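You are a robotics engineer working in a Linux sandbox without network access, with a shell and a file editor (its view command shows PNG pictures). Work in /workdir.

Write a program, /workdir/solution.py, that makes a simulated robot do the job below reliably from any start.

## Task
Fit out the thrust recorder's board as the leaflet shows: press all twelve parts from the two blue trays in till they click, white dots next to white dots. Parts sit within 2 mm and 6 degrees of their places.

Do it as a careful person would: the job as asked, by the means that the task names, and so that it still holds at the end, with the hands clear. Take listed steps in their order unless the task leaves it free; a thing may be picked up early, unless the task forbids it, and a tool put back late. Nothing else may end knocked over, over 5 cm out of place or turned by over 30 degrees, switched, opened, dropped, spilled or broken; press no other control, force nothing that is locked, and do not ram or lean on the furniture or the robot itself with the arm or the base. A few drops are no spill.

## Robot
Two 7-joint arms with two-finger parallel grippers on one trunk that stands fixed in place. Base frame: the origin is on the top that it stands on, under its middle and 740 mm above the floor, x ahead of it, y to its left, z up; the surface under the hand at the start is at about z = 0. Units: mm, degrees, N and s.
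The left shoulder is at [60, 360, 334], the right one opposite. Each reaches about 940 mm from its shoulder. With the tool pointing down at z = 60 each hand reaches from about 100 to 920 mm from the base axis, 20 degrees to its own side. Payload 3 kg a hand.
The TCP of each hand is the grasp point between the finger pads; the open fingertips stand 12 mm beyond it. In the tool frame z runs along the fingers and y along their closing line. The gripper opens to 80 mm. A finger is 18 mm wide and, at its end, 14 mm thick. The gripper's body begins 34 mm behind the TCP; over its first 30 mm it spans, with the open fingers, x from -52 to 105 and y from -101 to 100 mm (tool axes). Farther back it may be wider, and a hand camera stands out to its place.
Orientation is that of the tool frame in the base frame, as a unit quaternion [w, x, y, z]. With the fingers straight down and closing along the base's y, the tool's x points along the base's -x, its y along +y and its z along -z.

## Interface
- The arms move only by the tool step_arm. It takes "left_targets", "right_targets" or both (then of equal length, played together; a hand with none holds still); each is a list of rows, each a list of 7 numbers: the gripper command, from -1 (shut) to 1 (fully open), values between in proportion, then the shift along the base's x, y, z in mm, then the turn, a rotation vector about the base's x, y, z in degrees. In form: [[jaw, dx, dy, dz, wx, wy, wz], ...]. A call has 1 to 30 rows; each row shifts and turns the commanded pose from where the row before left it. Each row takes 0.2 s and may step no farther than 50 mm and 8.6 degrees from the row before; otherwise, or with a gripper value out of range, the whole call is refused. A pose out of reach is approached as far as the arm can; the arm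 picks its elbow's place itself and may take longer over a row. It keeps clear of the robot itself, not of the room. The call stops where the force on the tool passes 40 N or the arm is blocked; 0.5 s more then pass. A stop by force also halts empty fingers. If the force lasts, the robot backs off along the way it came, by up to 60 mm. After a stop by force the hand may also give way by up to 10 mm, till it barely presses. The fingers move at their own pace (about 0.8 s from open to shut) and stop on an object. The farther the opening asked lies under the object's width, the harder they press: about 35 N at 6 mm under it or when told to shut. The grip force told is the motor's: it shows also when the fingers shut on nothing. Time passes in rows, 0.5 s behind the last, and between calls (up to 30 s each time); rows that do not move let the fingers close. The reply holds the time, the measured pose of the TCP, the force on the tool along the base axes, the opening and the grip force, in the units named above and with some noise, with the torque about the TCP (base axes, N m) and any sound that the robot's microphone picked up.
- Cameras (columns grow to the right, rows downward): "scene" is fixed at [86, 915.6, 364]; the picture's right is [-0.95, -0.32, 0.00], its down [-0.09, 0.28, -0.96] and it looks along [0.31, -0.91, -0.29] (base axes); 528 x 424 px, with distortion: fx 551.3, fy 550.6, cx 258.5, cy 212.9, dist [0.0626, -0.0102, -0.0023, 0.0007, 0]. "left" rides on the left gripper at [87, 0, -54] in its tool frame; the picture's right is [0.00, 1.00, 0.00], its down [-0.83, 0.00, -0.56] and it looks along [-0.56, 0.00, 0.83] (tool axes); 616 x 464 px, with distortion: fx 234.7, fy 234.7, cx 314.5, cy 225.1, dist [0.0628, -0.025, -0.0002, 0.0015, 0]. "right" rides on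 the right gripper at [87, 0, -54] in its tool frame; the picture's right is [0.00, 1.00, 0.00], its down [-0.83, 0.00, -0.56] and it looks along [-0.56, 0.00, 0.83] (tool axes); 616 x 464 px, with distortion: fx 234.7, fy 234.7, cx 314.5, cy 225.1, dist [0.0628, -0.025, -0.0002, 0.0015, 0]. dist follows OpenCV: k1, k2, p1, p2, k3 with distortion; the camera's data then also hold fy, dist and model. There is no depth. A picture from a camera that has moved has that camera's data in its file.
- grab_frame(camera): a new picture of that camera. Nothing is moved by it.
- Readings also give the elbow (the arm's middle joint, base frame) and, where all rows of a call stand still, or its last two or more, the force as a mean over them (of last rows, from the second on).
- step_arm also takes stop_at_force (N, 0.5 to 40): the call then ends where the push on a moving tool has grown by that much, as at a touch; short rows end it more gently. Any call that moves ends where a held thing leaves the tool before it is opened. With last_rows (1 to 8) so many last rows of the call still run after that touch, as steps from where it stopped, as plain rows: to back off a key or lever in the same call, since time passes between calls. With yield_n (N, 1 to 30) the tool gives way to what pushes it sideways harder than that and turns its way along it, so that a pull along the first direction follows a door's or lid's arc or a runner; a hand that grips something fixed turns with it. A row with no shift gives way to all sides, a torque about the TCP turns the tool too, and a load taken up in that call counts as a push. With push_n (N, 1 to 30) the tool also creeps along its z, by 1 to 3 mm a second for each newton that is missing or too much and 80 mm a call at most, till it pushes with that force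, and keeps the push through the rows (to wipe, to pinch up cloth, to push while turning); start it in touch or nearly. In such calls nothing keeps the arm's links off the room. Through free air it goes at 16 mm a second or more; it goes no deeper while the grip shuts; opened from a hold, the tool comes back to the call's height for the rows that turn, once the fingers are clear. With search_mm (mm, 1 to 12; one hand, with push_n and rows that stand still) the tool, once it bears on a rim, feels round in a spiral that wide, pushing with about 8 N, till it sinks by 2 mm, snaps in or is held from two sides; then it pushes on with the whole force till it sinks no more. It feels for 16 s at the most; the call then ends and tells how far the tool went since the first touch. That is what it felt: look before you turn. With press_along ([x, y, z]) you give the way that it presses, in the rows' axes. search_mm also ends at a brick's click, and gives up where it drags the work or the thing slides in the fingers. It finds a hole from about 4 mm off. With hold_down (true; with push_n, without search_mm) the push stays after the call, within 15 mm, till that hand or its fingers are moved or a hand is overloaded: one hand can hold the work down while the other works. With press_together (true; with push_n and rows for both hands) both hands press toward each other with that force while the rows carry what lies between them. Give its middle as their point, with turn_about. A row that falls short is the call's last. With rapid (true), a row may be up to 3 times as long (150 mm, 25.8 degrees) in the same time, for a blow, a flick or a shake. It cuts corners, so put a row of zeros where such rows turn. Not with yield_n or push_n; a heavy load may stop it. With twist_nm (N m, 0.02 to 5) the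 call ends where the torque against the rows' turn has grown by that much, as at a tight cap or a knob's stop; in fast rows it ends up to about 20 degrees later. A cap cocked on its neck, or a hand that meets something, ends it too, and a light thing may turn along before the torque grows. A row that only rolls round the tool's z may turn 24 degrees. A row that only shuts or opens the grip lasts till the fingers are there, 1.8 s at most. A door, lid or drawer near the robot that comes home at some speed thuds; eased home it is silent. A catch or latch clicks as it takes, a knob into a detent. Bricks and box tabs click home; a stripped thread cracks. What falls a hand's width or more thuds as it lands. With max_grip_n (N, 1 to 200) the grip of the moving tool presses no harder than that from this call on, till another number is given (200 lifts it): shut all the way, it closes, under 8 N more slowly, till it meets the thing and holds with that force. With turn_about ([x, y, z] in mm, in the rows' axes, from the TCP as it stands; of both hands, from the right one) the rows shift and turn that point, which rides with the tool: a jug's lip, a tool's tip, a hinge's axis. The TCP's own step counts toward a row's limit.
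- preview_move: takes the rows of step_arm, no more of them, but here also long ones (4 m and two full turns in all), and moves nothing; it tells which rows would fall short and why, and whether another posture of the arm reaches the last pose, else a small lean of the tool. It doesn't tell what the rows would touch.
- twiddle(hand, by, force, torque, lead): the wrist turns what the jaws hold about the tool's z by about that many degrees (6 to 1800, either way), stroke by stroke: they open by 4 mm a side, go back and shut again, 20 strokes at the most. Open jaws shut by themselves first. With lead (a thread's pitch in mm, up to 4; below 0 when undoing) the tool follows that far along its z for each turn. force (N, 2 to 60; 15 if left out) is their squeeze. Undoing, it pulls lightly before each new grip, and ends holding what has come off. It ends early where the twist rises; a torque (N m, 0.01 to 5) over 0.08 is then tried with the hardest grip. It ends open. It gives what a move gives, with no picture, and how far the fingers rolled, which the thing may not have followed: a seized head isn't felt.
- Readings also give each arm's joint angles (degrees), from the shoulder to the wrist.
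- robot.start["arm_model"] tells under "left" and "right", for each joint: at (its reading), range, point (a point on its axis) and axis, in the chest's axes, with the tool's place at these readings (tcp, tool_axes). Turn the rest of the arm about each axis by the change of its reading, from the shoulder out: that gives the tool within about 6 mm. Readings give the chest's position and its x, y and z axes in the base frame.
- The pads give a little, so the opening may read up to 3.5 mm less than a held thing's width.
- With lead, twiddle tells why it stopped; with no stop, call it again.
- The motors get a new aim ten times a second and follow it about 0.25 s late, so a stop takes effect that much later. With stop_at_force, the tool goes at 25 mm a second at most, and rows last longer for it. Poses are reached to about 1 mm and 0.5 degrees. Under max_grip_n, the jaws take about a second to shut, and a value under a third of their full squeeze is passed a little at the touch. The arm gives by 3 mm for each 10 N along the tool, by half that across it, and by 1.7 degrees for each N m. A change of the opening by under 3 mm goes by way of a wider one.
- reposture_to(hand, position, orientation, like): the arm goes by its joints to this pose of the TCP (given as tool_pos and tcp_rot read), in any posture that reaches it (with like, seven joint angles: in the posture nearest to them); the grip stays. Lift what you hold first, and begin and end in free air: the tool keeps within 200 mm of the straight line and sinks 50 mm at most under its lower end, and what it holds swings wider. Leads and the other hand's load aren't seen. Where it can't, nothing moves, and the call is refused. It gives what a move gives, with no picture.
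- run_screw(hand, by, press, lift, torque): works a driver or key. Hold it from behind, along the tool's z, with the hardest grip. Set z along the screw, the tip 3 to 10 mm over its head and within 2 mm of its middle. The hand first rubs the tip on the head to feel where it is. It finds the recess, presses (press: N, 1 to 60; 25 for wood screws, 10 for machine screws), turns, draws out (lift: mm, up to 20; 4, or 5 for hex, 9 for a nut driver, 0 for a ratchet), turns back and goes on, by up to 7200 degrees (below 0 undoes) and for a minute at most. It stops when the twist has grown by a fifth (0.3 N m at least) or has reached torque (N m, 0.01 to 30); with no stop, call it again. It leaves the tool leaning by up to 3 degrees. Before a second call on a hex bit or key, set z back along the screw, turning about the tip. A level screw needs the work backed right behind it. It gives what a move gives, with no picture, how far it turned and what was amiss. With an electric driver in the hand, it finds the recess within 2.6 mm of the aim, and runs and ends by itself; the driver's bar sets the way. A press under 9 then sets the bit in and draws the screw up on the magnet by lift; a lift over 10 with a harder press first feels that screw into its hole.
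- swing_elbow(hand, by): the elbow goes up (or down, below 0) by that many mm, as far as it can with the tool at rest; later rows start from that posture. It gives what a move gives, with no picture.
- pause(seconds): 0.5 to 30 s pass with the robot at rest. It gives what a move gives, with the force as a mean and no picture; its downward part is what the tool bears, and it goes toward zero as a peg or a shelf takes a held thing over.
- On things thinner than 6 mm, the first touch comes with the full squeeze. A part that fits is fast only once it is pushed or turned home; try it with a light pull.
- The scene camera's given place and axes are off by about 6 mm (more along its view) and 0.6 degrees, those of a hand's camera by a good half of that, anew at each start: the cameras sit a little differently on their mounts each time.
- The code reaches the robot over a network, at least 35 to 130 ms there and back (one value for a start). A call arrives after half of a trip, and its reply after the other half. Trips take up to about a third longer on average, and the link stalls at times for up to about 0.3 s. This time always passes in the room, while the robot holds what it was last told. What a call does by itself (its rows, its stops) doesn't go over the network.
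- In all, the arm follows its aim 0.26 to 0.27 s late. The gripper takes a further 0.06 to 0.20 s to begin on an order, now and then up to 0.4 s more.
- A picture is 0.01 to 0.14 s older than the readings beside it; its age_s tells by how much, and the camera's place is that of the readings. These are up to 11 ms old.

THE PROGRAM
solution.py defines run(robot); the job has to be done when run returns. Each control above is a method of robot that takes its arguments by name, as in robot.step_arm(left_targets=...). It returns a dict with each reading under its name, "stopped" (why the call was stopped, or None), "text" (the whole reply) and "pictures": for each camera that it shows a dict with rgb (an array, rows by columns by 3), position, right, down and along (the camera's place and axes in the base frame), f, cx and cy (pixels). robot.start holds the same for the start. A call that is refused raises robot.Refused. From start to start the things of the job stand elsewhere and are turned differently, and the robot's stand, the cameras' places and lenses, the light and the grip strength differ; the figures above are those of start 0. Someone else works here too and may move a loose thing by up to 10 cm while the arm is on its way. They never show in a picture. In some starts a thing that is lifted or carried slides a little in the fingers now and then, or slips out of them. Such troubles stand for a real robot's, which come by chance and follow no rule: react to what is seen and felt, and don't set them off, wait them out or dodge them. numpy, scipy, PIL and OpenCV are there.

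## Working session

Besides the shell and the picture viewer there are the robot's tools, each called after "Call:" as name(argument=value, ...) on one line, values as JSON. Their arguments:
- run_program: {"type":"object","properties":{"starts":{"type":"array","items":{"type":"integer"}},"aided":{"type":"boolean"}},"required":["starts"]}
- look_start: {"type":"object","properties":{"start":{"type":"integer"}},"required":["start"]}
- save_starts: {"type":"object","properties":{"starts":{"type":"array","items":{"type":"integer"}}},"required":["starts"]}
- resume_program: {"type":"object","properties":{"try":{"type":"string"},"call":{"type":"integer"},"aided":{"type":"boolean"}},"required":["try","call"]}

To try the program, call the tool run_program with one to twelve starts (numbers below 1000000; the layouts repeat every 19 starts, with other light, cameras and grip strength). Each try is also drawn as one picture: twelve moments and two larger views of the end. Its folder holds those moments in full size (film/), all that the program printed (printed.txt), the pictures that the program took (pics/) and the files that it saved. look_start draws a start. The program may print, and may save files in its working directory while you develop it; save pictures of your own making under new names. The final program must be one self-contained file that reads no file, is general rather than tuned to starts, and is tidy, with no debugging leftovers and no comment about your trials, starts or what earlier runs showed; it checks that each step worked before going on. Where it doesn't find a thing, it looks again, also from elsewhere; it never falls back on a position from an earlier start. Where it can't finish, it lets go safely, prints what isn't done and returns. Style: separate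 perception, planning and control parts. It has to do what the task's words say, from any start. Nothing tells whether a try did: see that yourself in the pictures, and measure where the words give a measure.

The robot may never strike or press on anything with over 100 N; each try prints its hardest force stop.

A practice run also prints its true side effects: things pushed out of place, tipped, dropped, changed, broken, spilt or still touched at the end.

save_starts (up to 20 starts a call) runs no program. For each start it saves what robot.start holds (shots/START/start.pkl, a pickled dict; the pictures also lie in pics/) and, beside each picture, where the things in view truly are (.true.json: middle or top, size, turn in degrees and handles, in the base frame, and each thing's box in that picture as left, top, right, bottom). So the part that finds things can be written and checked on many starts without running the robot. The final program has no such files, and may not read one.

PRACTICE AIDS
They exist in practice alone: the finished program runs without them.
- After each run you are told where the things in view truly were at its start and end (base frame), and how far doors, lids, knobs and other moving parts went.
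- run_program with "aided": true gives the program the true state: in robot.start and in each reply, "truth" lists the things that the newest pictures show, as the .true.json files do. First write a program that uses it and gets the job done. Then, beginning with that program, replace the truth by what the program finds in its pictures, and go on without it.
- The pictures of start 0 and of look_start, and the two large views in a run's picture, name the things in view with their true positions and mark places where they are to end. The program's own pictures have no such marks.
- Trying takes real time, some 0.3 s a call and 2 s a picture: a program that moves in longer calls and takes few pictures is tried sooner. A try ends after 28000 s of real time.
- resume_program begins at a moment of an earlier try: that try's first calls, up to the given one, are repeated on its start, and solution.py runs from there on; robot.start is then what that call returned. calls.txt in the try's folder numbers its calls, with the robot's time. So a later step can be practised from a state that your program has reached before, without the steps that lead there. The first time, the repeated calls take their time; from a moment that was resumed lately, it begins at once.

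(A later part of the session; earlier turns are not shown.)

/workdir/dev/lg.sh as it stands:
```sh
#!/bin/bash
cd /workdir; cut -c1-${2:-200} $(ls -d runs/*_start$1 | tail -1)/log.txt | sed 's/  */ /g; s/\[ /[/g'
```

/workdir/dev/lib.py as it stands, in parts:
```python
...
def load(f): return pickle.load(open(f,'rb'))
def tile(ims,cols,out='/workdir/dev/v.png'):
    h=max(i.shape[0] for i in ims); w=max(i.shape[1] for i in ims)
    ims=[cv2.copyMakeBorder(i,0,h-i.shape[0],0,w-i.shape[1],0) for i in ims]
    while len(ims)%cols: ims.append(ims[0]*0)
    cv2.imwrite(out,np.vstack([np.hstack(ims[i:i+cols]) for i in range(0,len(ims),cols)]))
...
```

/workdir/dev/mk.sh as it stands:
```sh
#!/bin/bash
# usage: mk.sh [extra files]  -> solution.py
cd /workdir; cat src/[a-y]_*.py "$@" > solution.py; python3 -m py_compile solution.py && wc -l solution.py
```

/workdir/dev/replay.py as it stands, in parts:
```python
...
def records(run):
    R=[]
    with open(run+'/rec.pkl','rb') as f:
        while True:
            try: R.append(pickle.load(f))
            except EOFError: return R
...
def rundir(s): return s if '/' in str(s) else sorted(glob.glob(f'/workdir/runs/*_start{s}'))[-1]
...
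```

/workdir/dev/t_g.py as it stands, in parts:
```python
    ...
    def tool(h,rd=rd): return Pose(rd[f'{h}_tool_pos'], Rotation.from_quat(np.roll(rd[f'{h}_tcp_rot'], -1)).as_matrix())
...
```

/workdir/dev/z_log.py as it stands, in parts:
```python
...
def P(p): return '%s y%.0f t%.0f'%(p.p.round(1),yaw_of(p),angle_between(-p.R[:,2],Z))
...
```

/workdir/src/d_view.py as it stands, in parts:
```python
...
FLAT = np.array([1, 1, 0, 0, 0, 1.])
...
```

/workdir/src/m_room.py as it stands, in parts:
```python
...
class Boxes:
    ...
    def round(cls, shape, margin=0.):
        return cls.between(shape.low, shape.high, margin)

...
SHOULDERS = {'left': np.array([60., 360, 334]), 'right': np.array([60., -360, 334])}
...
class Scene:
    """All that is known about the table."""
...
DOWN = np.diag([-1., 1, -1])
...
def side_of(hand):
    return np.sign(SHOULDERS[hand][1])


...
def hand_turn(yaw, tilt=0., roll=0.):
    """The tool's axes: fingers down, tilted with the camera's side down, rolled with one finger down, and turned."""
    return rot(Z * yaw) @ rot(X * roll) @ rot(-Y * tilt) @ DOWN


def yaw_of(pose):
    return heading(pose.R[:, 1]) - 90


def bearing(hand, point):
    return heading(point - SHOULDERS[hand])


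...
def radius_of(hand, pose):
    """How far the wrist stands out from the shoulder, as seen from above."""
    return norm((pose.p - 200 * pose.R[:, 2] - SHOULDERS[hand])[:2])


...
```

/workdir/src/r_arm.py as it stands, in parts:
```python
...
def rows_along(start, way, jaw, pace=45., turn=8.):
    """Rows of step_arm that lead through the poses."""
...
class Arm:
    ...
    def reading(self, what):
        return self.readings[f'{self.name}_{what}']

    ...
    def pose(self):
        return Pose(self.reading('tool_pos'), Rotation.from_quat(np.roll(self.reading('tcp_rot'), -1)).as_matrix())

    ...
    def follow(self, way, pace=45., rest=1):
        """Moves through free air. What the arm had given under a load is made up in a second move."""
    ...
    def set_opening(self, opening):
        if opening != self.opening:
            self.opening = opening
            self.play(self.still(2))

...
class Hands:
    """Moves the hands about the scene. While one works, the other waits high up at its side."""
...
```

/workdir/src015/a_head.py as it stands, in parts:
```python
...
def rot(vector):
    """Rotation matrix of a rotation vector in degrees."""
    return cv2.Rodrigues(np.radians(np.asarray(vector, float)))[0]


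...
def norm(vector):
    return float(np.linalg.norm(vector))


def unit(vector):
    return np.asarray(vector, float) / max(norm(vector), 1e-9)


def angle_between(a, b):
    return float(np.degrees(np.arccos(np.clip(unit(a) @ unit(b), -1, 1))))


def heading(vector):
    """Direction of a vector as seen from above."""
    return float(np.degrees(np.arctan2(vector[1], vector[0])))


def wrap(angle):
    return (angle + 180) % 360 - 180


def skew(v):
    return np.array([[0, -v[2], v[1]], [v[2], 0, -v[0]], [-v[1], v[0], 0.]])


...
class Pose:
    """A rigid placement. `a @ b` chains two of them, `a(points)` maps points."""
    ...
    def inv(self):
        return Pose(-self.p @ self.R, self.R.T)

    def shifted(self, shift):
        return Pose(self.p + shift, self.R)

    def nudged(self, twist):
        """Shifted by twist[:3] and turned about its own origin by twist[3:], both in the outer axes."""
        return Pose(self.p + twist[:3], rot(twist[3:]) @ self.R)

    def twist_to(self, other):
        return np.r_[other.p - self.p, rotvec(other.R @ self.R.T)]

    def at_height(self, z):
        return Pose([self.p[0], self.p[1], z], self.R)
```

```bash
cd /workdir/dev; export OMP_NUM_THREADS=1; cat > kin.py <<'EOF'
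from replay import *
class Kin:
    def __init__(s,st,h):
        m=st['arm_model'][h]; s.q0=np.array(m['at']); s.P=np.array(m['point']); s.A=np.array([unit(a) for a in m['axis']]); s.rng=np.array(m['range'])
        s.T=Pose(m['tcp'],np.array(m['tool_axes']).T); s.chest=Pose(st['chest position'],np.array(st['chest axes']).T)
    def fk(s,q):
        T=s.chest; P=[];A=[]
        for p,a,d in zip(s.P,s.A,np.array(q)-s.q0):
            P.append(T(p)); A.append(T.R@a); R=rot(a*d); T=T@Pose(p-R@p,R)
        return T@s.T,np.array(P),np.array(A)
def swivel(P):
    S,E,W=P[1],P[3],P[5]; u=unit(W-S); up=unit(Z-u*u[2]); e=E-S-u*((E-S)@u)
    return np.degrees(np.arctan2(np.cross(up,e)@u,up@e))
def tool_of(r,h): return Pose(r[f'{h}_tool_pos'],Rotation.from_quat(np.roll(r[f'{h}_tcp_rot'],-1)).as_matrix())
if __name__=='__main__':
    s,h,a,b=sys.argv[1:5]; R=records(rundir(s)); K=Kin(R[0][2],h); last=None
    for n in range(int(a),int(b)):
        name,k,r=R[n]
        if name in('step_arm','reposture_to') and isinstance(r,dict) and (f'{h}_targets' in k or k.get('hand')==h):
            q=np.array(r[f'{h}_joint angles'])
            if last is not None and abs(q-last).max()<5: continue
            last=q; T,P,A=K.fk(q); t=tool_of(r,h)
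            print(n,name[:4],t.p.round().astype(int),'y%.0f t%.0f r%.0f'%(yaw_of(t),angle_between(-t.R[:,2],Z),radius_of(h,t)),q.round().astype(int),'E',P[3].round().astype(int),'sw %.0f'%swivel(P),'err %.0f'%norm(T.p-t.p))
EOF
python3 kin.py 49 right 1 160 | sed 's/  */ /g'; echo; python3 kin.py 52 right 330 480 | sed 's/  */ /g'
```

```text
3 step [ 502 -266 400] y0 t0 r452 [ 6 -19 6 129 2 70 10] E [ 33 -354 659] sw -2 err 0
5 step [ 347 -380 660] y-0 t0 r287 [ 2 -36 -3 102 -2 114 -1] E [ -60 -369 638] sw 5 err 0
16 step [435 -84 247] y-0 t34 r560 [ 12 10 18 118 14 83 25] E [ 183 -307 632] sw 3 err 0
20 step [364 159 83] y20 t32 r687 [35 46 23 91 2 72 35] E [ 270 -171 498] sw 17 err 1
24 step [314 37 98] y20 t8 r450 [ 44 13 11 146 -25 16 58] E [ 157 -244 623] sw 3 err 1
27 step [335 66 93] y-55 t15 r489 [ 36 19 20 138 23 21 88] E [ 185 -235 609] sw 6 err 0
30 step [324 38 82] y-15 t30 r518 [ 21 24 28 132 22 43 44] E [ 229 -254 593] sw 11 err 1
33 step [301 136 100] y55 t0 r552 [ 37 25 26 126 -21 32 23] E [ 199 -210 589] sw 11 err 0
36 step [314 118 93] y-265 t15 r586 [ 35 30 30 117 -29 53 -11] E [ 218 -199 570] sw 15 err 1
40 step [317 105 78] y88 t0 r531 [ 29 27 30 130 -27 30 -8] E [ 221 -225 584] sw 13 err 0
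42 step [317 103 37] y88 t0 r530 [ 32 32 25 128 -32 26 -5] E [ 238 -206 560] sw 14 err 1
44 step [318 103 78] y88 t0 r530 [ 29 27 30 130 -27 29 -8] E [ 221 -225 584] sw 13 err 1
46 step [ 349 -378 662] y-0 t0 r291 [-11 -36 4 102 2 114 -7] E [ -54 -333 639] sw -6 err 1
95 step [ 281 -152 245] y-0 t34 r393 [ -1 -21 32 150 26 82 15] E [ 12 -315 654] sw -12 err 1
98 step [ 431 -150 248] y0 t34 r527 [ -6 5 30 125 11 83 20] E [ 161 -329 643] sw 3 err 1
101 step [ 433 -322 246] y-0 t34 r485 [-15 -2 20 133 3 83 3] E [ 129 -350 653] sw -1 err 1
104 step [ 350 -380 658] y-0 t0 r291 [-19 -36 8 103 5 113 -10] E [ -51 -310 637] sw -13 err 1
121 step [241 418 70] y65 t12 r759 [ 54 68 38 64 -48 50 33] E [204 -73 393] sw 35 err 1
129 step [242 419 23] y65 t12 r758 [ 53 76 42 60 -57 50 35] E [209 -70 354] sw 41 err 1
132 step [242 418 65] y65 t12 r757 [ 51 70 43 64 -55 51 35] E [215 -77 384] sw 40 err 1
135 step [192 71 59] y-227 t12 r432 [ -4 46 61 142 -71 29 -18] E [ 320 -306 524] sw 40 err 0
138 step [193 70 34] y-227 t12 r432 [ 0 48 56 140 -75 27 -16] E [ 326 -293 511] sw 40 err 0
141 step [195 67 63] y-227 t12 r430 [ -5 45 62 143 -69 28 -19] E [ 315 -310 531] sw 39 err 0
143 step [162 122 55] y-240 t20 r545 [ 27 45 55 122 -56 64 -1] E [ 256 -183 526] sw 35 err 1
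146 step [193 68 56] y-240 t12 r422 [ 0 41 57 143 -73 23 -1] E [ 303 -292 542] sw 35 err 0
149 step [ 276 -156 392] y67 t7 r277 [-87 68 144 153 -34 84 10] E [ 120 -627 513] sw 58 err 0
153 step [ 295 -189 446] y54 t5 r273 [-91 67 148 145 -31 93 17] E [ 98 -625 521] sw 60 err 0
155 step [ 298 -193 453] y53 t5 r273 [-97 64 151 144 -27 91 13] E [ 67 -616 536] sw 54 err 0
157 step [ 350 -377 661] y-0 t0 r291 [-115 48 152 100 -24 122 32] E [ 15 -544 600] sw 63 err 0

330 step [208 152 29] y80 t0 r533 [ 42 35 28 127 -37 26 20] E [ 212 -169 551] sw 16 err 0
340 step [364 156 63] y90 t0 r598 [ 28 38 31 114 -34 36 -8] E [ 262 -204 538] sw 19 err 0
360 step [179 58 59] y90 t20 r501 [ 35 27 38 134 -30 49 8] E [ 196 -203 586] sw 17 err 1
363 step [180 1 60] y-270 t12 r342 [ 48 16 8 157 -66 -5 31] E [ 161 -231 617] sw 2 err 0
364 step [179 -2 59] y90 t12 r337 [ 53 16 2 157 -68 -7 34] E [ 157 -227 616] sw 1 err 0
369 step [179 2 63] y-214 t0 r382 [ 8 20 52 154 -52 21 -37] E [ 207 -273 613] sw 16 err 1
371 step [178 1 32] y-214 t0 r380 [ 17 26 42 152 -64 18 -28] E [ 229 -251 591] sw 18 err 1
373 step [180 3 21] y-213 t0 r381 [ 19 29 39 150 -70 19 -24] E [ 240 -244 581] sw 19 err 0
376 step [179 2 62] y-213 t0 r379 [ 8 21 52 154 -54 20 -36] E [ 208 -273 612] sw 16 err 0
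378 step [366 62 67] y90 t0 r521 [ 12 31 38 130 -39 31 -9] E [ 262 -264 572] sw 19 err 1
398 step [256 375 61] y0 t20 r781 [56 69 28 55 -8 67 72] E [207 -72 380] sw 26 err 1
402 step [238 334 49] y30 t0 r716 [ 56 55 25 83 -27 49 60] E [200 -91 456] sw 20 err 1
422 step [205 368 60] y-215 t22 r715 [ 36 70 53 82 -40 44 -55] E [ 275 -121 394] sw 50 err 1
435 step [245 107 63] y59 t22 r429 [ 91 28 -32 140 -63 -14 70] E [ 100 -147 579] sw -15 err 0
437 step [247 111 36] y60 t22 r432 [ 96 36 -37 138 -58 -20 69] E [ 82 -117 551] sw -22 err 0
440 step [246 106 62] y60 t22 r428 [ 93 29 -34 140 -61 -15 68] E [ 95 -145 578] sw -16 err 1
442 step [200 147 58] y-211 t20 r548 [ 39 36 40 122 -57 52 -30] E [ 210 -170 553] sw 22 err 0
445 step [265 113 65] y-209 t12 r512 [ 6 41 52 131 -42 30 -61] E [ 297 -270 540] sw 32 err 1
448 step [256 112 56] y-150 t0 r511 [ 8 43 54 129 -61 40 -102] E [ 298 -256 532] sw 34 err 1
453 step [ 339 -276 544] y50 t0 r291 [-114 54 155 126 -21 104 -5] E [ 5 -567 581] sw 48 err 0
454 step [ 350 -381 661] y-0 t0 r292 [-130 43 156 101 -19 119 23] E [ -18 -505 616] sw 49 err 1
475 step [ 373 -261 482] y42 t18 r272 [-122 62 152 144 -25 77 1] E [ -37 -590 545] sw 50 err 0
477 step [ 350 -382 659] y-0 t0 r290 [-130 44 156 101 -19 118 23] E [ -19 -507 615] sw 49 err 1
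```

```bash
cd /workdir/dev; export OMP_NUM_THREADS=1; ./lg.sh 40 150 | awk '/===== CPU/{c++} c==1' | head -60 | cut -d' ' -f3- | sort | uniq -c | sort -rn | head -14; echo; ./lg.sh 47 150 | awk '/===== CLOCK/{c++} c==1' | cut -d' ' -f3- | sort | uniq -c | sort -rn | head -14; echo; ./lg.sh 46 170 | awk '/===== MENU/{c++} c==1' | head -24;  python3 kin.py 46 right 925 990 | sed 's/  */ /g'
```

```text
      5 pv left 3: the arm would meet the robot's body; short by 23.0 mm and 0.0 degrees; no clear posture from here
      4 pv right 5: the arm would meet the robot's body; short by 45.0 mm and 0.0 degrees; no clear posture from here)
      4 pv right 4: the arm would meet the robot's body; short by 50.0 mm and 0.0 degrees; no clear posture from here
      4 pv right 4: the arm would meet the robot's body; short by 43.0 mm and 0.0 degrees; no clear posture from here
      4 pv right 4: the arm would meet the robot's body; short by 22.0 mm and 0.0 degrees; no clear posture from here
      3 pv right 5: the arm would meet the robot's body; short by 27.0 mm and 0.0 degrees; no clear posture from here
      2 pv right 5: the arm would meet the robot's body; short by 114.0 mm and 0.0 degrees; no clear posture from here
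      2 pv right 4: the arm would meet the robot's body; short by 128.0 mm and 0.0 degrees; no clear posture from here
      2 pv right 4: the arm would meet the robot's body; short by 117.0 mm and 0.0 degrees; no clear posture from here)
      1 recognise 2v processor [161.2 285.3 7. ] y35 up[-0. -0. 1.] low0.5 s4.5 m0.31 TRUE d[0.2 0.3 1. ] dyaw -0 tilt 0 
      1 recognise 1v processor [161.2 285.2 7. ] y35 up[-0. -0. 1.] low0.5 s5.3 m0.30 TRUE d[0.2 0.2 1. ] dyaw -0 tilt 0 
      1 pv right 6: the arm would meet the robot's body; short by 5.0 mm and 6.0 degrees; no clear posture from here
      1 pv right 6: the arm would meet the robot's body; short by 4.0 mm and 6.0 degrees; no clear posture from here
      1 pv right 5: the arm would meet the robot's body; short by 9.0 mm and 3.0 degrees; another posture of the arm)

      6 pv right 4: the arm would meet the robot's body; short by 24.0 mm and 0.0 degrees; no clear posture from here
      4 pv left 3: the arm would meet the robot's body; short by 26.0 mm and 0.0 degrees; no clear posture from here)
      2 pv right 4: the arm would meet the robot's body; short by 59.0 mm and 0.0 degrees; no clear posture from here
      2 pv right 4: the arm would meet the robot's body; short by 58.0 mm and 0.0 degrees; no clear posture from here
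      2 pv right 4: the arm would meet the robot's body; short by 143.0 mm and 0.0 degrees; no clear posture from here
      2 pv left 3: the arm would meet the robot's body; short by 36.0 mm and 0.0 degrees; no clear posture from here
      2 pv left 3: the arm would meet the robot's body; short by 25.0 mm and 0.0 degrees; no clear posture from here
      1 recognise 2v clock module [156. 301.2 6.7] y87 up[-0. 0. 1.] low0.4 s4.4 m0.26 TRUE d[-0. 0.2 0.7] dyaw 0 tilt 0 
      1 recognise 1v clock module [155.9 301.1 5.8] y87 up[-0. 0. 1.] low-0.4 s5.6 m0.22 TRUE d[-0.1 0.1 -0.2] dyaw 0 tilt 0 
      1 pv right 6: the arm would meet the robot's body; short by 5.0 mm and 6.0 degrees; no clear posture from here
      1 pv right 6: the arm would meet the robot's body; short by 4.0 mm and 7.0 degrees; another posture of the arm)
      1 pv right 5: the arm would meet the robot's body; short by 41.0 mm and 0.0 degrees; no clear posture from here
      1 pv right 5: the arm would meet the robot's body; short by 1.0 mm and 4.0 degrees; no clear posture from here
      1 pv right 3: the arm would meet the robot's body; short by 7.0 mm and 6.0 degrees; no clear posture from here

 759 ===== MENU t=1181 cpu=258
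 760 pv right 3: joint 5, 6 at its end ; short by 37.0 mm and 1.0 degrees; another posture of the arm)
 761 pv right 3: joint 5, 6 at its end ; short by 37.0 mm and 1.0 degrees; another posture of the arm)
 762 pv right 3: joint 5, 6 at its end ; short by 23.0 mm and 4.0 degrees; another posture of the arm)
 763 pv right 3: joint 5, 6 at its end ; short by 37.0 mm and 1.0 degrees; another posture of the arm)
 764 pv right 3: joint 5, 6 at its end ; short by 37.0 mm and 1.0 degrees; another posture of the arm)
 765 pv right 2: joint 5, 6 at its end ; short by 63.0 mm and 15.0 degrees; another posture of the arm)
 766 pv right 2: joint 5, 6 at its end ; short by 18.0 mm and 1.0 degrees; another posture of the arm)
 767 pv right 2: joint 5, 6 at its end ; short by 18.0 mm and 1.0 degrees; another posture of the arm)
 768 pv right 7: joint 5, 6 at its end ; short by 6.0 mm and 4.0 degrees; another posture of the arm)
 769 pv right 2: joint 5, 6 at its end ; short by 19.0 mm and 1.0 degrees; another posture of the arm)
 770 pv right 7: joint 5, 6 at its end ; short by 5.0 mm and 4.0 degrees; another posture of the arm)
 771 pv right 2: joint 5, 6 at its end ; short by 57.0 mm and 1.0 degrees; another posture of the arm)
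 772 pv right 1: joint 5, 6 at its end ; short by 18.0 mm and 1.0 degrees; another posture of the arm)
 773 pv right 6: joint 5, 6 at its end ; short by 8.0 mm and 4.0 degrees; another posture of the arm)
 774 pv right 3: joint 5, 6 at its end ; short by 27.0 mm and 7.0 degrees; another posture of the arm)
 775 pv right 3: joint 5, 6 at its end ; short by 37.0 mm and 1.0 degrees; another posture of the arm)
 776 pv right 3: joint 5, 6 at its end ; short by 37.0 mm and 1.0 degrees; another posture of the arm)
 777 pv right 2: joint 5, 6 at its end ; short by 19.0 mm and 1.0 degrees; another posture of the arm)
 778 pv right 2: joint 5, 6 at its end ; short by 18.0 mm and 1.0 degrees; another posture of the arm)
 779 pv right 2: joint 5, 6 at its end ; short by 18.0 mm and 1.0 degrees; another posture of the arm)
 780 pv right 7: joint 5, 6 at its end ; short by 20.0 mm and 8.0 degrees; another posture of the arm)
 781 pv right 3: joint 5, 6 at its end ; short by 10.0 mm and 3.0 degrees; another posture of the arm)
 782 pv right 3: joint 5, 6 at its end ; short by 37.0 mm and 1.0 degrees; another posture of the arm)
929 step [ 476 -371 129] y-90 t5 r399 [-19 22 22 123 165 -33 -76] E [ 249 -392 599] sw 8 err 1
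951 repo [ 430 -380 470] y-0 t0 r371 [ -7 -34 3 131 2 83 -5] E [ -47 -342 642] sw -3 err 1
953 step [398 -38 247] y0 t34 r553 [ 9 9 28 120 16 80 31] E [ 175 -302 634] sw 4 err 0
956 step [ 281 -167 246] y-0 t34 r385 [ 7 -21 23 151 23 81 16] E [ 14 -333 656] sw -9 err 1
959 step [ 398 -178 246] y-0 t34 r486 [ 2 -2 20 133 13 82 16] E [ 124 -329 653] sw -1 err 0
962 step [ 395 -348 246] y0 t34 r447 [ -8 -9 9 140 2 82 0] E [ 94 -351 659] sw -1 err 1
965 step [ 397 -519 246] y-0 t34 r476 [-18 -4 -2 135 -11 82 -14] E [ 118 -381 655] sw 0 err 0
968 step [ 351 -379 660] y0 t0 r292 [-13 -36 5 102 3 114 -8] E [ -53 -326 639] sw -8 err 0
981 step [ 519 -416 58] y-60 t20 r507 [-24 23 13 134 16 38 35] E [ 247 -422 595] sw 5 err 0
984 step [ 493 -361 54] y30 t0 r433 [-14 17 11 149 -12 15 -22] E [ 230 -385 612] sw 3 err 1
988 step [ 489 -366 57] y44 t0 r430 [-18 16 14 149 -14 15 -34] E [ 225 -392 614] sw 4 err 0
```

```bash
cd /workdir/dev; export OMP_NUM_THREADS=1; ./lg.sh 54 170 | awk '/===== CURRENT/{c++} c==1' | head -14; ./lg.sh 49 170 | awk '/===== BUZZER/{c++} c>=1' | head -42 | cut -c1-150
```

```text
 284 ===== CURRENT t=468 cpu=119
 287 recognise 1v current module [223. -84.1 13.7] y-3 up[-0. 0. 1.] low7.4 s4.0 m0.30 TRUE d[0. -0.1 3.7] dyaw 0 tilt 0 
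 290 recognise 2v current module [223. -83.9 10.4] y-3 up[-0. 0. 1.] low4.0 s3.7 m0.29 TRUE d[-0. 0.1 0.4] dyaw 0 tilt 0 
 290 recognise 2v relay [271.2 -45.5 10.9] y5 up[0. 0. 1.] low0.7 s3.1 m0.05 TRUE d[0.2 0.5 0.9] dyaw -1 tilt 0 
 291 pv right 2: the arm would meet the robot's body; short by 22.0 mm and 2.0 degrees; another posture of the arm)
 292 pv right 2: the arm would meet the robot's body; short by 38.0 mm and 0.0 degrees; another posture of the arm)
 293 pv right 2: the arm would meet the robot's body; short by 33.0 mm and 3.0 degrees; another posture of the arm)
 294 pv right 1: the arm would meet the robot's body; short by 10.0 mm and 0.0 degrees; another posture of the arm)
 295 pv right 2: the arm would meet the robot's body; short by 28.0 mm and 0.0 degrees; another posture of the arm)
 296 pv right 2: the arm would meet the robot's body; short by 9.0 mm and 3.0 degrees; another posture of the arm)
 297 pv right 2: the arm would meet the robot's body; short by 17.0 mm and 5.0 degrees; another posture of the arm)
 298 pv right 2: the arm would meet the robot's body; short by 21.0 mm and 2.0 degrees; another posture of the arm)
 299 pv right 2: the arm would meet the robot's body; short by 38.0 mm and 0.0 degrees; another posture of the arm)
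 300 pv right 2: the arm would meet the robot's body; short by 30.0 mm and 3.0 degrees; another posture of the arm)
 732 ===== BUZZER t=1139 cpu=220
 733 pv left 16: the arm would meet the robot's body; short by 9.0 mm and 3.0 degrees; another posture of the arm)
 734 pv left 11: the arm would meet the other arm; short by 10.0 mm and 1.0 degrees; another posture of the arm)
 737 recognise 1v knob [-0.9 -41.4 19.9] y1 up[0.1 -0.5 0.8] low9.2 s5.3 m0.16 
 738 pv left 3: the arm would meet the other arm; short by 48.0 mm and 0.0 degrees; no clear posture from here
 739 pv left 3: the arm would meet the other arm; short by 11.0 mm and 0.0 degrees; no clear posture from here
 742 recognise 1v buzzer [331.7 511.3 9. ] y152 up[0. 0. 1.] low1.6 s5.5 m0.19 TRUE d[-0.3 -0.7 1. ] dyaw -2 tilt 0 
 745 recognise 2v buzzer [331.7 511.4 7.2] y152 up[0. -0. 1.] low-0.2 s4.3 m0.14 TRUE d[-0.3 -0.6 -0.8] dyaw -2 tilt 0 (5s)
 749 pick left [332.3 509.6 20.3] y-253 t12 in part [-1.3 1.3 20.1] open 22 cost 1.0
 750 refit 3v [-0.1 0.3 0.2 0.2] s3.3 TRUE d[-0.3 -0.3 -0.2] dyaw -2 tilt 0 
 752 ease_in short -1.7 off [0.3 0.3 1.6] F [-0.5 -0.1 -0.3] 
 754 grip w 12.9/14.0 F [-0.2 0.3 0.2] 
 756 pv left 16: joint 6, 7 at its end ; short by 6.0 mm and 4.0 degrees; another posture of the arm)
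 757 pv left 16: joint 6, 7 at its end ; short by 12.0 mm and 8.0 degrees; another posture of the arm)
 758 pv left 16: joint 6, 7 at its end ; short by 7.0 mm and 4.0 degrees; another posture of the arm)
 759 pv left 3: joint 5, 6 at its end ; short by 69.0 mm and 0.0 degrees; another posture of the arm)
 760 pv left 2: joint 5, 6 at its end ; short by 25.0 mm and 0.0 degrees; another posture of the arm)
 761 pv left 10: joint 5, 6 at its end ; short by 11.0 mm and 8.0 degrees; another posture of the arm)
 762 pv left 6: joint 5, 6 at its end ; short by 32.0 mm and 16.0 degrees; another posture of the arm)
 762 !!! SETBACK in seat the buzzer cannot be brought to its socket as it is held
 763 pv left 1: joint 5, 6 at its end ; short by 11.0 mm and 0.0 degrees; another posture of the arm)
 764 pv left 1: joint 5, 6 at its end ; short by 11.0 mm and 0.0 degrees; another posture of the arm)
 765 pv left 1: joint 5, 6 at its end ; short by 11.0 mm and 0.0 degrees; another posture of the arm)
 766 pv left 1: joint 5, 6 at its end ; short by 11.0 mm and 0.0 degrees; another posture of the arm)
 767 pv left 1: joint 5, 6 at its end ; short by 11.0 mm and 0.0 degrees; another posture of the arm)
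 768 pv left 1: joint 5, 6 at its end ; short by 11.0 mm and 0.0 degrees; another posture of the arm)
 769 pv left 1: joint 5, 6 at its end ; short by 11.0 mm and 0.0 degrees; another posture of the arm)
 770 pv left 1: joint 5, 6 at its end ; short by 11.0 mm and 0.0 degrees; another posture of the arm)
 771 pv left 1: joint 5, 6 at its end ; short by 11.0 mm and 0.0 degrees; another posture of the arm)
 772 pv left 1: joint 5, 6 at its end ; short by 11.0 mm and 0.0 degrees; another posture of the arm)
 773 pv left 1: joint 5, 6 at its end ; short by 11.0 mm and 0.0 degrees; another posture of the arm)
 774 pv left 1: joint 5, 6 at its end ; short by 11.0 mm and 0.0 degrees; another posture of the arm)
 775 pv left 1: joint 5, 6 at its end ; short by 11.0 mm and 0.0 degrees; another posture of the arm)
 776 pv left 1: joint 5, 6 at its end ; short by 11.0 mm and 0.0 degrees; another posture of the arm)
 777 pv left 1: joint 5, 6 at its end ; short by 11.0 mm and 0.0 degrees; another posture of the arm)
 778 pv left 1: joint 5, 6 at its end ; short by 11.0 mm and 0.0 degrees; another posture of the arm)
 779 pv left 1: joint 5, 6 at its end ; short by 11.0 mm and 0.0 degrees; another posture of the arm)
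 780 pv left 1: joint 5, 6 at its end ; short by 11.0 mm and 0.0 degrees; another posture of the arm)
 781 pv left 1: joint 5, 6 at its end ; short by 11.0 mm and 0.0 degrees; another posture of the arm)
 782 pv left 1: joint 5, 6 at its end ; short by 11.0 mm and 0.0 degrees; another posture of the arm)
 783 pv left 1: joint 5, 6 at its end ; short by 11.0 mm and 0.0 degrees; another posture of the arm)
 783 !!! SETBACK in put_down there is no room to put the buzzer down
```

```bash
cd /workdir/dev; export OMP_NUM_THREADS=1; cat > t_u.py <<'EOF'
from kin import *
M=[]
for s in (39,40,46,47,51,52,56):
    R=records(rundir(s)); prev=R[0][2]
    for n,(name,k,r) in enumerate(R):
        if isinstance(r,dict) and name in('step_arm','reposture_to'):
            for h in SHOULDERS:
                if f'{h}_targets' in k and not r['stopped']:
                    q0,q1=np.array(prev[f'{h}_joint angles']),np.array(r[f'{h}_joint angles'])
                    if abs(q0-q1).max()>8: M.append((s,n,h,q0,q1,np.array(k[f'{h}_targets'])[:,1:],r['t']-prev['t']))
            prev=r
    pickle.dump({k:v for k,v in R[0][2].items() if k!='pictures'},open('dump/st.pkl','wb'))
pickle.dump(M,open('dump/moves.pkl','wb')); print(len(M))
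EOF
python3 t_u.py; cat > t_v.py <<'EOF'
from kin import *
M=load('dump/moves.pkl'); st=load('dump/st.pkl'); K={h:Kin(st,h) for h in SHOULDERS}
def jac(T,P,A): return np.vstack([np.cross(A,T.p-P).T/1000,A.T])
def sim(h,q,rows,W=np.ones(7),pull=0,q_rest=None):
    k=K[h]; T=k.fk(q)[0]; aim=T; q=q.copy()
    for row in rows:
        if not row.any(): continue
        aim=aim.nudged(row)
        for it in range(2):
            T,P,A=k.fk(q); J=jac(T,P,A); e=T.twist_to(aim); e=np.r_[e[:3]/1000,np.radians(e[3:])]
            Jp=(W[:,None]*J.T)@np.linalg.inv(J@(W[:,None]*J.T)+1e-5*np.eye(6)); q=q+np.degrees(Jp@e)
    return q
if __name__=='__main__':
  E=[]
  for s,n,h,q0,q1,rows,dt in M[::4]:
    q=sim(h,q0,rows); T,P,A=K[h].fk(q1); nv=np.linalg.svd(jac(T,P,A))[2][-1]; sw=lambda q:swivel(K[h].fk(q)[1])
    E.append((abs(q-q1).max(),s,n,h,q0,q1,q,len(rows),sw(q0),sw(q1),sw(q)))
  e=np.array([x[0] for x in E]); print(np.percentile(e,[10,25,50,75,90,97]))
  for x in E[:45:1]:
      if x[0]>3: print(x[1],x[2],x[3][0],x[7],x[4].round().astype(int),x[5].round().astype(int),'pred-true',(x[6]-x[5]).round().astype(int),'sw %.0f %.0f pred %.0f'%x[8:])
EOF
python3 t_v.py | sed 's/  */ /g'
```

```text
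1664
[ 0.34 0.55 1.1 2.28 8.37 45.67]
39 136 r 10 [-58 -18 142 154 93 12 -96] [-39 -24 122 155 61 23 -15] pred-true [-3 2 3 0 -3 -2 2] sw -11 -21 pred -18
39 305 r 16 [ -81 -55 145 89 39 48 -131] [ -82 -54 153 100 23 3 -163] pred-true [ 2 0 -1 0 7 0 -6] sw -29 -22 pred -23
39 333 r 15 [-66 -18 150 152 89 10 -93] [ -58 -18 138 153 44 18 -137] pred-true [-6 2 5 1 -6 -2 4] sw -9 -12 pred -10
39 396 r 15 [-21 -36 9 102 6 114 -12] [-13 2 42 128 15 80 23] pred-true [-3 0 3 0 0 0 0] sw -15 1 pred 2
39 440 l 5 [ 74 4 -7 171 6 4 -33] [ 84 15 -12 147 -5 37 -14] pred-true [ 8 0 -7 0 3 0 -2] sw 1 3 pred 5
39 519 l 20 [-22 -36 9 102 6 114 -12] [-40 -22 116 155 51 60 -2] pred-true [-15 8 14 1 -6 -6 5] sw 15 20 pred 11
39 656 r 4 [-100 -58 150 77 32 53 -61] [-96 -64 144 75 41 54 -64] pred-true [-5 3 8 1 -9 -3 4] sw -25 -33 pred -25
39 713 l 16 [-93 -57 30 98 33 130 -53] [-74 -83 78 112 73 132 -10] pred-true [ -4 -12 -7 -1 8 11 -3] sw 88 89 pred 104
39 749 l 7 [-124 -16 146 153 79 16 -114] [-109 -20 132 154 49 19 -104] pred-true [-5 2 4 1 -4 -2 2] sw 9 15 pred 13
```

```bash
cd /workdir; cp -r src src017; cat > src/l_links.py <<'EOF'


# ======================================================================================================================
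# Planning: the arm's joints and links
# ======================================================================================================================

class Linkage:
    """An arm's geometry. A posture is a row of seven joint angles; the methods work on many postures at once."""

    def __init__(self, model, chest):
        self.at, self.range = np.array(model['at'], float), np.array(model['range'], float)
        self.points, self.axes = chest(model['point']), np.array([chest.R @ unit(axis) for axis in model['axis']])
        self.tool = chest @ Pose(model['tcp'], np.transpose(model['tool_axes']))

    def frames(self, postures):
        """A point on each joint's axis, those axes, the tool's place and the tool's axes."""
        angles = np.radians(np.reshape(postures, (-1, 7)) - self.at)[..., None, None]
        turn, shift = np.tile(np.eye(3), (len(angles), 1, 1)), np.zeros((len(angles), 3))
        points, axes = [], []
        for angle, point, axis in zip(angles.swapaxes(0, 1), self.points, self.axes):
            points.append(turn @ point + shift)
            axes.append(turn @ axis)
            turn = turn @ (np.eye(3) + np.sin(angle) * skew(axis) + (1 - np.cos(angle)) * skew(axis) @ skew(axis))
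            shift = points[-1] - turn @ point
        return np.stack(points, 1), np.stack(axes, 1), turn @ self.tool.p + shift, turn @ self.tool.R

    def tools(self, postures):
        return [Pose(place, turn) for place, turn in zip(*self.frames(postures)[2:])]

    def solve(self, postures, pose, rounds):
        """Brings postures to a pose of the tool by the least motion, as the robot does; and tells which got there."""
        postures = np.array(postures, float).reshape(-1, 7)
        for _ in range(rounds):
            points, axes, place, turn = self.frames(postures)
            slopes = np.concatenate([np.cross(axes, place[:, None] - points) / 400, axes], axis=2)
            miss = np.c_[(pose.p - place) / 400, Rotation.from_matrix(pose.R @ turn.swapaxes(1, 2)).as_rotvec()]
            step = np.degrees(slopes @ np.linalg.solve(slopes.swapaxes(1, 2) @ slopes + 1e-4 * np.eye(6), miss[..., None]))
            postures += step[..., 0] / np.maximum(1, abs(step).max(1) / 25)
        return postures, np.linalg.norm(miss, axis=1) < .01

    def postures_for(self, pose):
        """Postures of all sorts, with the elbow swung out or not, in which the tool is at a pose."""
        ahead = heading(pose.p - 200 * pose.R[:, 2] - self.points[1])
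        seeds = np.array([[ahead - swing, lean, swing, 130, roll, 40, 0] for swing in range(-80, 81, 20)
                          for lean in (-30, 35) for roll in (-80, 0, 80)], float)
        turns = self.frames(seeds)[3].swapaxes(1, 2) @ pose.R
        seeds[:, 6] = np.degrees(np.arctan2(turns[:, 1, 0] - turns[:, 0, 1], turns[:, 0, 0] + turns[:, 1, 1]))
        postures, are_there = self.solve(seeds, pose, 12)
        middle = self.range.mean(1)
        postures = middle + wrap(postures - middle)
        return postures[are_there & (self.play(postures) > 0)]

    def play(self, postures):
        """How far each posture is from the nearest end of a joint's range."""
        return np.minimum(postures - self.range[:, 0], self.range[:, 1] - postures).min(-1)
EOF
cat > dev/x_rep.py <<'EOF'

import time
def run(robot):
    np.set_printoptions(precision=0,suppress=True,linewidth=200)
    st=robot.start; chest=Pose(st['chest position'],np.transpose(st['chest axes']))
    L={h:Linkage(st['arm_model'][h],chest) for h in SHOULDERS}; sc=Scene(); H=Hands(robot,sc); A=H.arms
    f=open('log.txt','w')
    def log(*a): print(*a,file=f,flush=True)
    def best(h,pose):
        Q=L[h].postures_for(pose)
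        if not len(Q): return None
        return Q[((Q[:,2]/60)**2+(Q[:,4]/80)**2+np.maximum(0,20-L[h].play(Q))/5).argmin()]
    def repo(h,pose,q=None,tag=''):
        a=A[h]; q=best(h,pose) if q is None else q
        if q is None: log('no ik',pose.p); return False
        q0=np.array(a.reading('joint angles')); t0=a.readings['t']; p0=a.pose.p; w=time.time()
        T=L[h].frames(np.linspace(q0,q,21))[2]; u=unit(pose.p-p0); dev=np.linalg.norm(np.cross(T-p0,u),axis=1).max(); sink=min(p0[2],pose.p[2])-T[:,2].min()
        try: a.readings.update(robot.reposture_to(hand=h,position=pose.p.tolist(),orientation=np.roll(Rotation.from_matrix(pose.R).as_quat(),1).tolist(),like=q.tolist()))
        except robot.Refused as e: log(tag,'REFUSED',e,pose.p,q,'dev %.0f sink %.0f'%(dev,sink)); return False
        log(tag,h[0],pose.p,'dq max %.0f norm %.0f path %.0f'%(abs(q-q0).max(),norm(q-q0),np.linalg.norm(np.diff(T,axis=0),axis=1).sum()),'dt %.1f'%(a.readings['t']-t0),'real %.1f'%(time.time()-w),'qerr',np.array(a.reading('joint angles'))-q,'miss %.1f'%norm(a.pose.p-pose.p),'dev %.0f sink %.0f'%(dev,sink),a.readings['stopped'] or '')
        return True
    b=[t for t in st['truth'] if 'carrier' in t['name']][0]['centre']; key=(round(b[0]),round(b[1]))
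    for h in A: A[h].follow([A[h].pose.at_height(400)])
    for h in A: repo(h,Pose([430,380*side_of(h),470],DOWN))
    log(A['left'].readings['text'])
    rng=np.random.default_rng(abs(key[1]))
    if key==(356,4):
        for i in range(30):
            p=np.array([rng.uniform(220,400),rng.uniform(-150,450),rng.uniform(110,260)])
            repo('left',Pose(p,hand_turn(bearing('left',p)-45+rng.uniform(-150,150),rng.uniform(-30,20))))
        for d in (2,10,40): repo('left',A['left'].pose.shifted(d*X),tag='small')
        repo('left',Pose([430,0,330],DOWN)); repo('left',Pose([570,0,120],DOWN),tag='into leaflet')
    else:
        az={(338,-80):-37,(354,6):0,(338,-72):-90,(378,-159):60}[key]
        for op in (30,):
          A['right'].set_opening(op); A['left'].set_opening(op)
          for h in ('right','left'):
            out=rot(Z*az)@X; S=SHOULDERS['left']*FLAT[:3]
            for tilt,flip,roll in ((0,0,0),(15,0,0),(30,0,0),(45,0,0),(60,0,0),(-30,1,0),(-45,1,0),(-60,1,0),(30,0,30),(30,0,-30),(45,0,45),(45,0,-45)):
                R=hand_turn(az+180+180*flip+roll,tilt); start=Pose(S+out*(330 if tilt==0 else 260)+Z*100,R)
                if not repo(h,start.at_height(130),tag='to'): continue
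                rows=rows_along(A[h].pose,[start.at_height(20).shifted(-out*d) for d in (0,60,120,180,240)],A[h].jaw,1e4,1e4)
                t=robot.preview_move(**{f'{h}_targets':rows})['text']
                log('PV',h,az,tilt,roll,np.array(A[h].reading('joint angles')),t)
            repo(h,Pose([430,380*side_of(h),470],DOWN))
EOF
dev/mk.sh dev/x_rep.py; cd dev; export OMP_NUM_THREADS=1; python3 - <<'EOF'
from lib import *
st=load('dump/st.pkl'); L=Linkage(st['arm_model']['left'],Pose(st['chest position'],np.transpose(st['chest axes'])))
for p,y,t in (([400,200,30],0,0),([300,300,30],-90,0),([300,-300,30],-60,0),([161,285,20],143,45)):
    t0=time.time(); Q=L.postures_for(Pose(p,hand_turn(y,t))); print(len(Q),time.time()-t0); print(Q[np.argsort(abs(Q[:,2]))][:12:3].round())
EOF
```

```text
2522 solution.py
51 0.033992767333984375
[[ 24.  17.   1. 158.  -2.   5.  26.]
 [ 22.  17.   2. 158.  -5.   5.  29.]
 [ 21.  17.   2. 158.  -7.   5.  30.]
 [ 31.  17.  -4. 158.  11.   5.  17.]]
49 0.03371882438659668
[[  34.   14.    1.  166.   95.   -0. -150.]
 [  26.   14.    8.  166.   95.   -2. -151.]
 [  19.   16.  -24.  164.  -99.   -6.    5.]
 [  63.   15.  -26.  167.   95.    7. -147.]]
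5 0.0292816162109375
[[ 73.  51.  -3.  87.   4.  42.   8.]
 [ 29.  71.  56.  83. -64.  61.  40.]]
34 0.028510093688964844
[[  37.   15.    0.  170.   -0.   40. -180.]
 [  28.   15.    7.  170.   -5.   40. -177.]
 [  16.   16.   16.  170.  -11.   41. -173.]
 [  65.   16.  -22.  170.   14.   41. -190.]]
```

```bash
cd /workdir; ls; wc -l src/*.py; cat dev/x_rep.py
```

```text
__pycache__
dev
pics
runs
shots
solution.py
src
src015
src017
start0
    92 src/a_head.py
    86 src/b_shape.py
   169 src/c_things.py
   221 src/d_view.py
   157 src/e_board.py
   218 src/f_parts.py
   139 src/g_survey.py
    55 src/l_links.py
   288 src/m_room.py
    77 src/n_sight.py
   116 src/o_holds.py
   147 src/p_plans.py
   257 src/r_arm.py
   175 src/s_scout.py
   280 src/t_job.py
  2477 total

import time
def run(robot):
    np.set_printoptions(precision=0,suppress=True,linewidth=200)
    st=robot.start; chest=Pose(st['chest position'],np.transpose(st['chest axes']))
    L={h:Linkage(st['arm_model'][h],chest) for h in SHOULDERS}; sc=Scene(); H=Hands(robot,sc); A=H.arms
    f=open('log.txt','w')
    def log(*a): print(*a,file=f,flush=True)
    def best(h,pose):
        Q=L[h].postures_for(pose)
        if not len(Q): return None
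        return Q[((Q[:,2]/60)**2+(Q[:,4]/80)**2+np.maximum(0,20-L[h].play(Q))/5).argmin()]
    def repo(h,pose,q=None,tag=''):
        a=A[h]; q=best(h,pose) if q is None else q
        if q is None: log('no ik',pose.p); return False
        q0=np.array(a.reading('joint angles')); t0=a.readings['t']; p0=a.pose.p; w=time.time()
        T=L[h].frames(np.linspace(q0,q,21))[2]; u=unit(pose.p-p0); dev=np.linalg.norm(np.cross(T-p0,u),axis=1).max(); sink=min(p0[2],pose.p[2])-T[:,2].min()
        try: a.readings.update(robot.reposture_to(hand=h,position=pose.p.tolist(),orientation=np.roll(Rotation.from_matrix(pose.R).as_quat(),1).tolist(),like=q.tolist()))
        except robot.Refused as e: log(tag,'REFUSED',e,pose.p,q,'dev %.0f sink %.0f'%(dev,sink)); return False
        log(tag,h[0],pose.p,'dq max %.0f norm %.0f path %.0f'%(abs(q-q0).max(),norm(q-q0),np.linalg.norm(np.diff(T,axis=0),axis=1).sum()),'dt %.1f'%(a.readings['t']-t0),'real %.1f'%(time.time()-w),'qerr',np.array(a.reading('joint angles'))-q,'miss %.1f'%norm(a.pose.p-pose.p),'dev %.0f sink %.0f'%(dev,sink),a.readings['stopped'] or '')
        return True
    b=[t for t in st['truth'] if 'carrier' in t['name']][0]['centre']; key=(round(b[0]),round(b[1]))
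    for h in A: A[h].follow([A[h].pose.at_height(400)])
    for h in A: repo(h,Pose([430,380*side_of(h),470],DOWN))
    log(A['left'].readings['text'])
    rng=np.random.default_rng(abs(key[1]))
    if key==(356,4):
        for i in range(30):
            p=np.array([rng.uniform(220,400),rng.uniform(-150,450),rng.uniform(110,260)])
            repo('left',Pose(p,hand_turn(bearing('left',p)-45+rng.uniform(-150,150),rng.uniform(-30,20))))
        for d in (2,10,40): repo('left',A['left'].pose.shifted(d*X),tag='small')
        repo('left',Pose([430,0,330],DOWN)); repo('left',Pose([570,0,120],DOWN),tag='into leaflet')
    else:
        az={(338,-80):-37,(354,6):0,(338,-72):-90,(378,-159):60}[key]
        for op in (30,):
          A['right'].set_opening(op); A['left'].set_opening(op)
          for h in ('right','left'):
            out=rot(Z*az)@X; S=SHOULDERS['left']*FLAT[:3]
            for tilt,flip,roll in ((0,0,0),(15,0,0),(30,0,0),(45,0,0),(60,0,0),(-30,1,0),(-45,1,0),(-60,1,0),(30,0,30),(30,0,-30),(45,0,45),(45,0,-45)):
                R=hand_turn(az+180+180*flip+roll,tilt); start=Pose(S+out*(330 if tilt==0 else 260)+Z*100,R)
                if not repo(h,start.at_height(130),tag='to'): continue
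                rows=rows_along(A[h].pose,[start.at_height(20).shifted(-out*d) for d in (0,60,120,180,240)],A[h].jaw,1e4,1e4)
                t=robot.preview_move(**{f'{h}_targets':rows})['text']
                log('PV',h,az,tilt,roll,np.array(A[h].reading('joint angles')),t)
            repo(h,Pose([430,380*side_of(h),470],DOWN))
```

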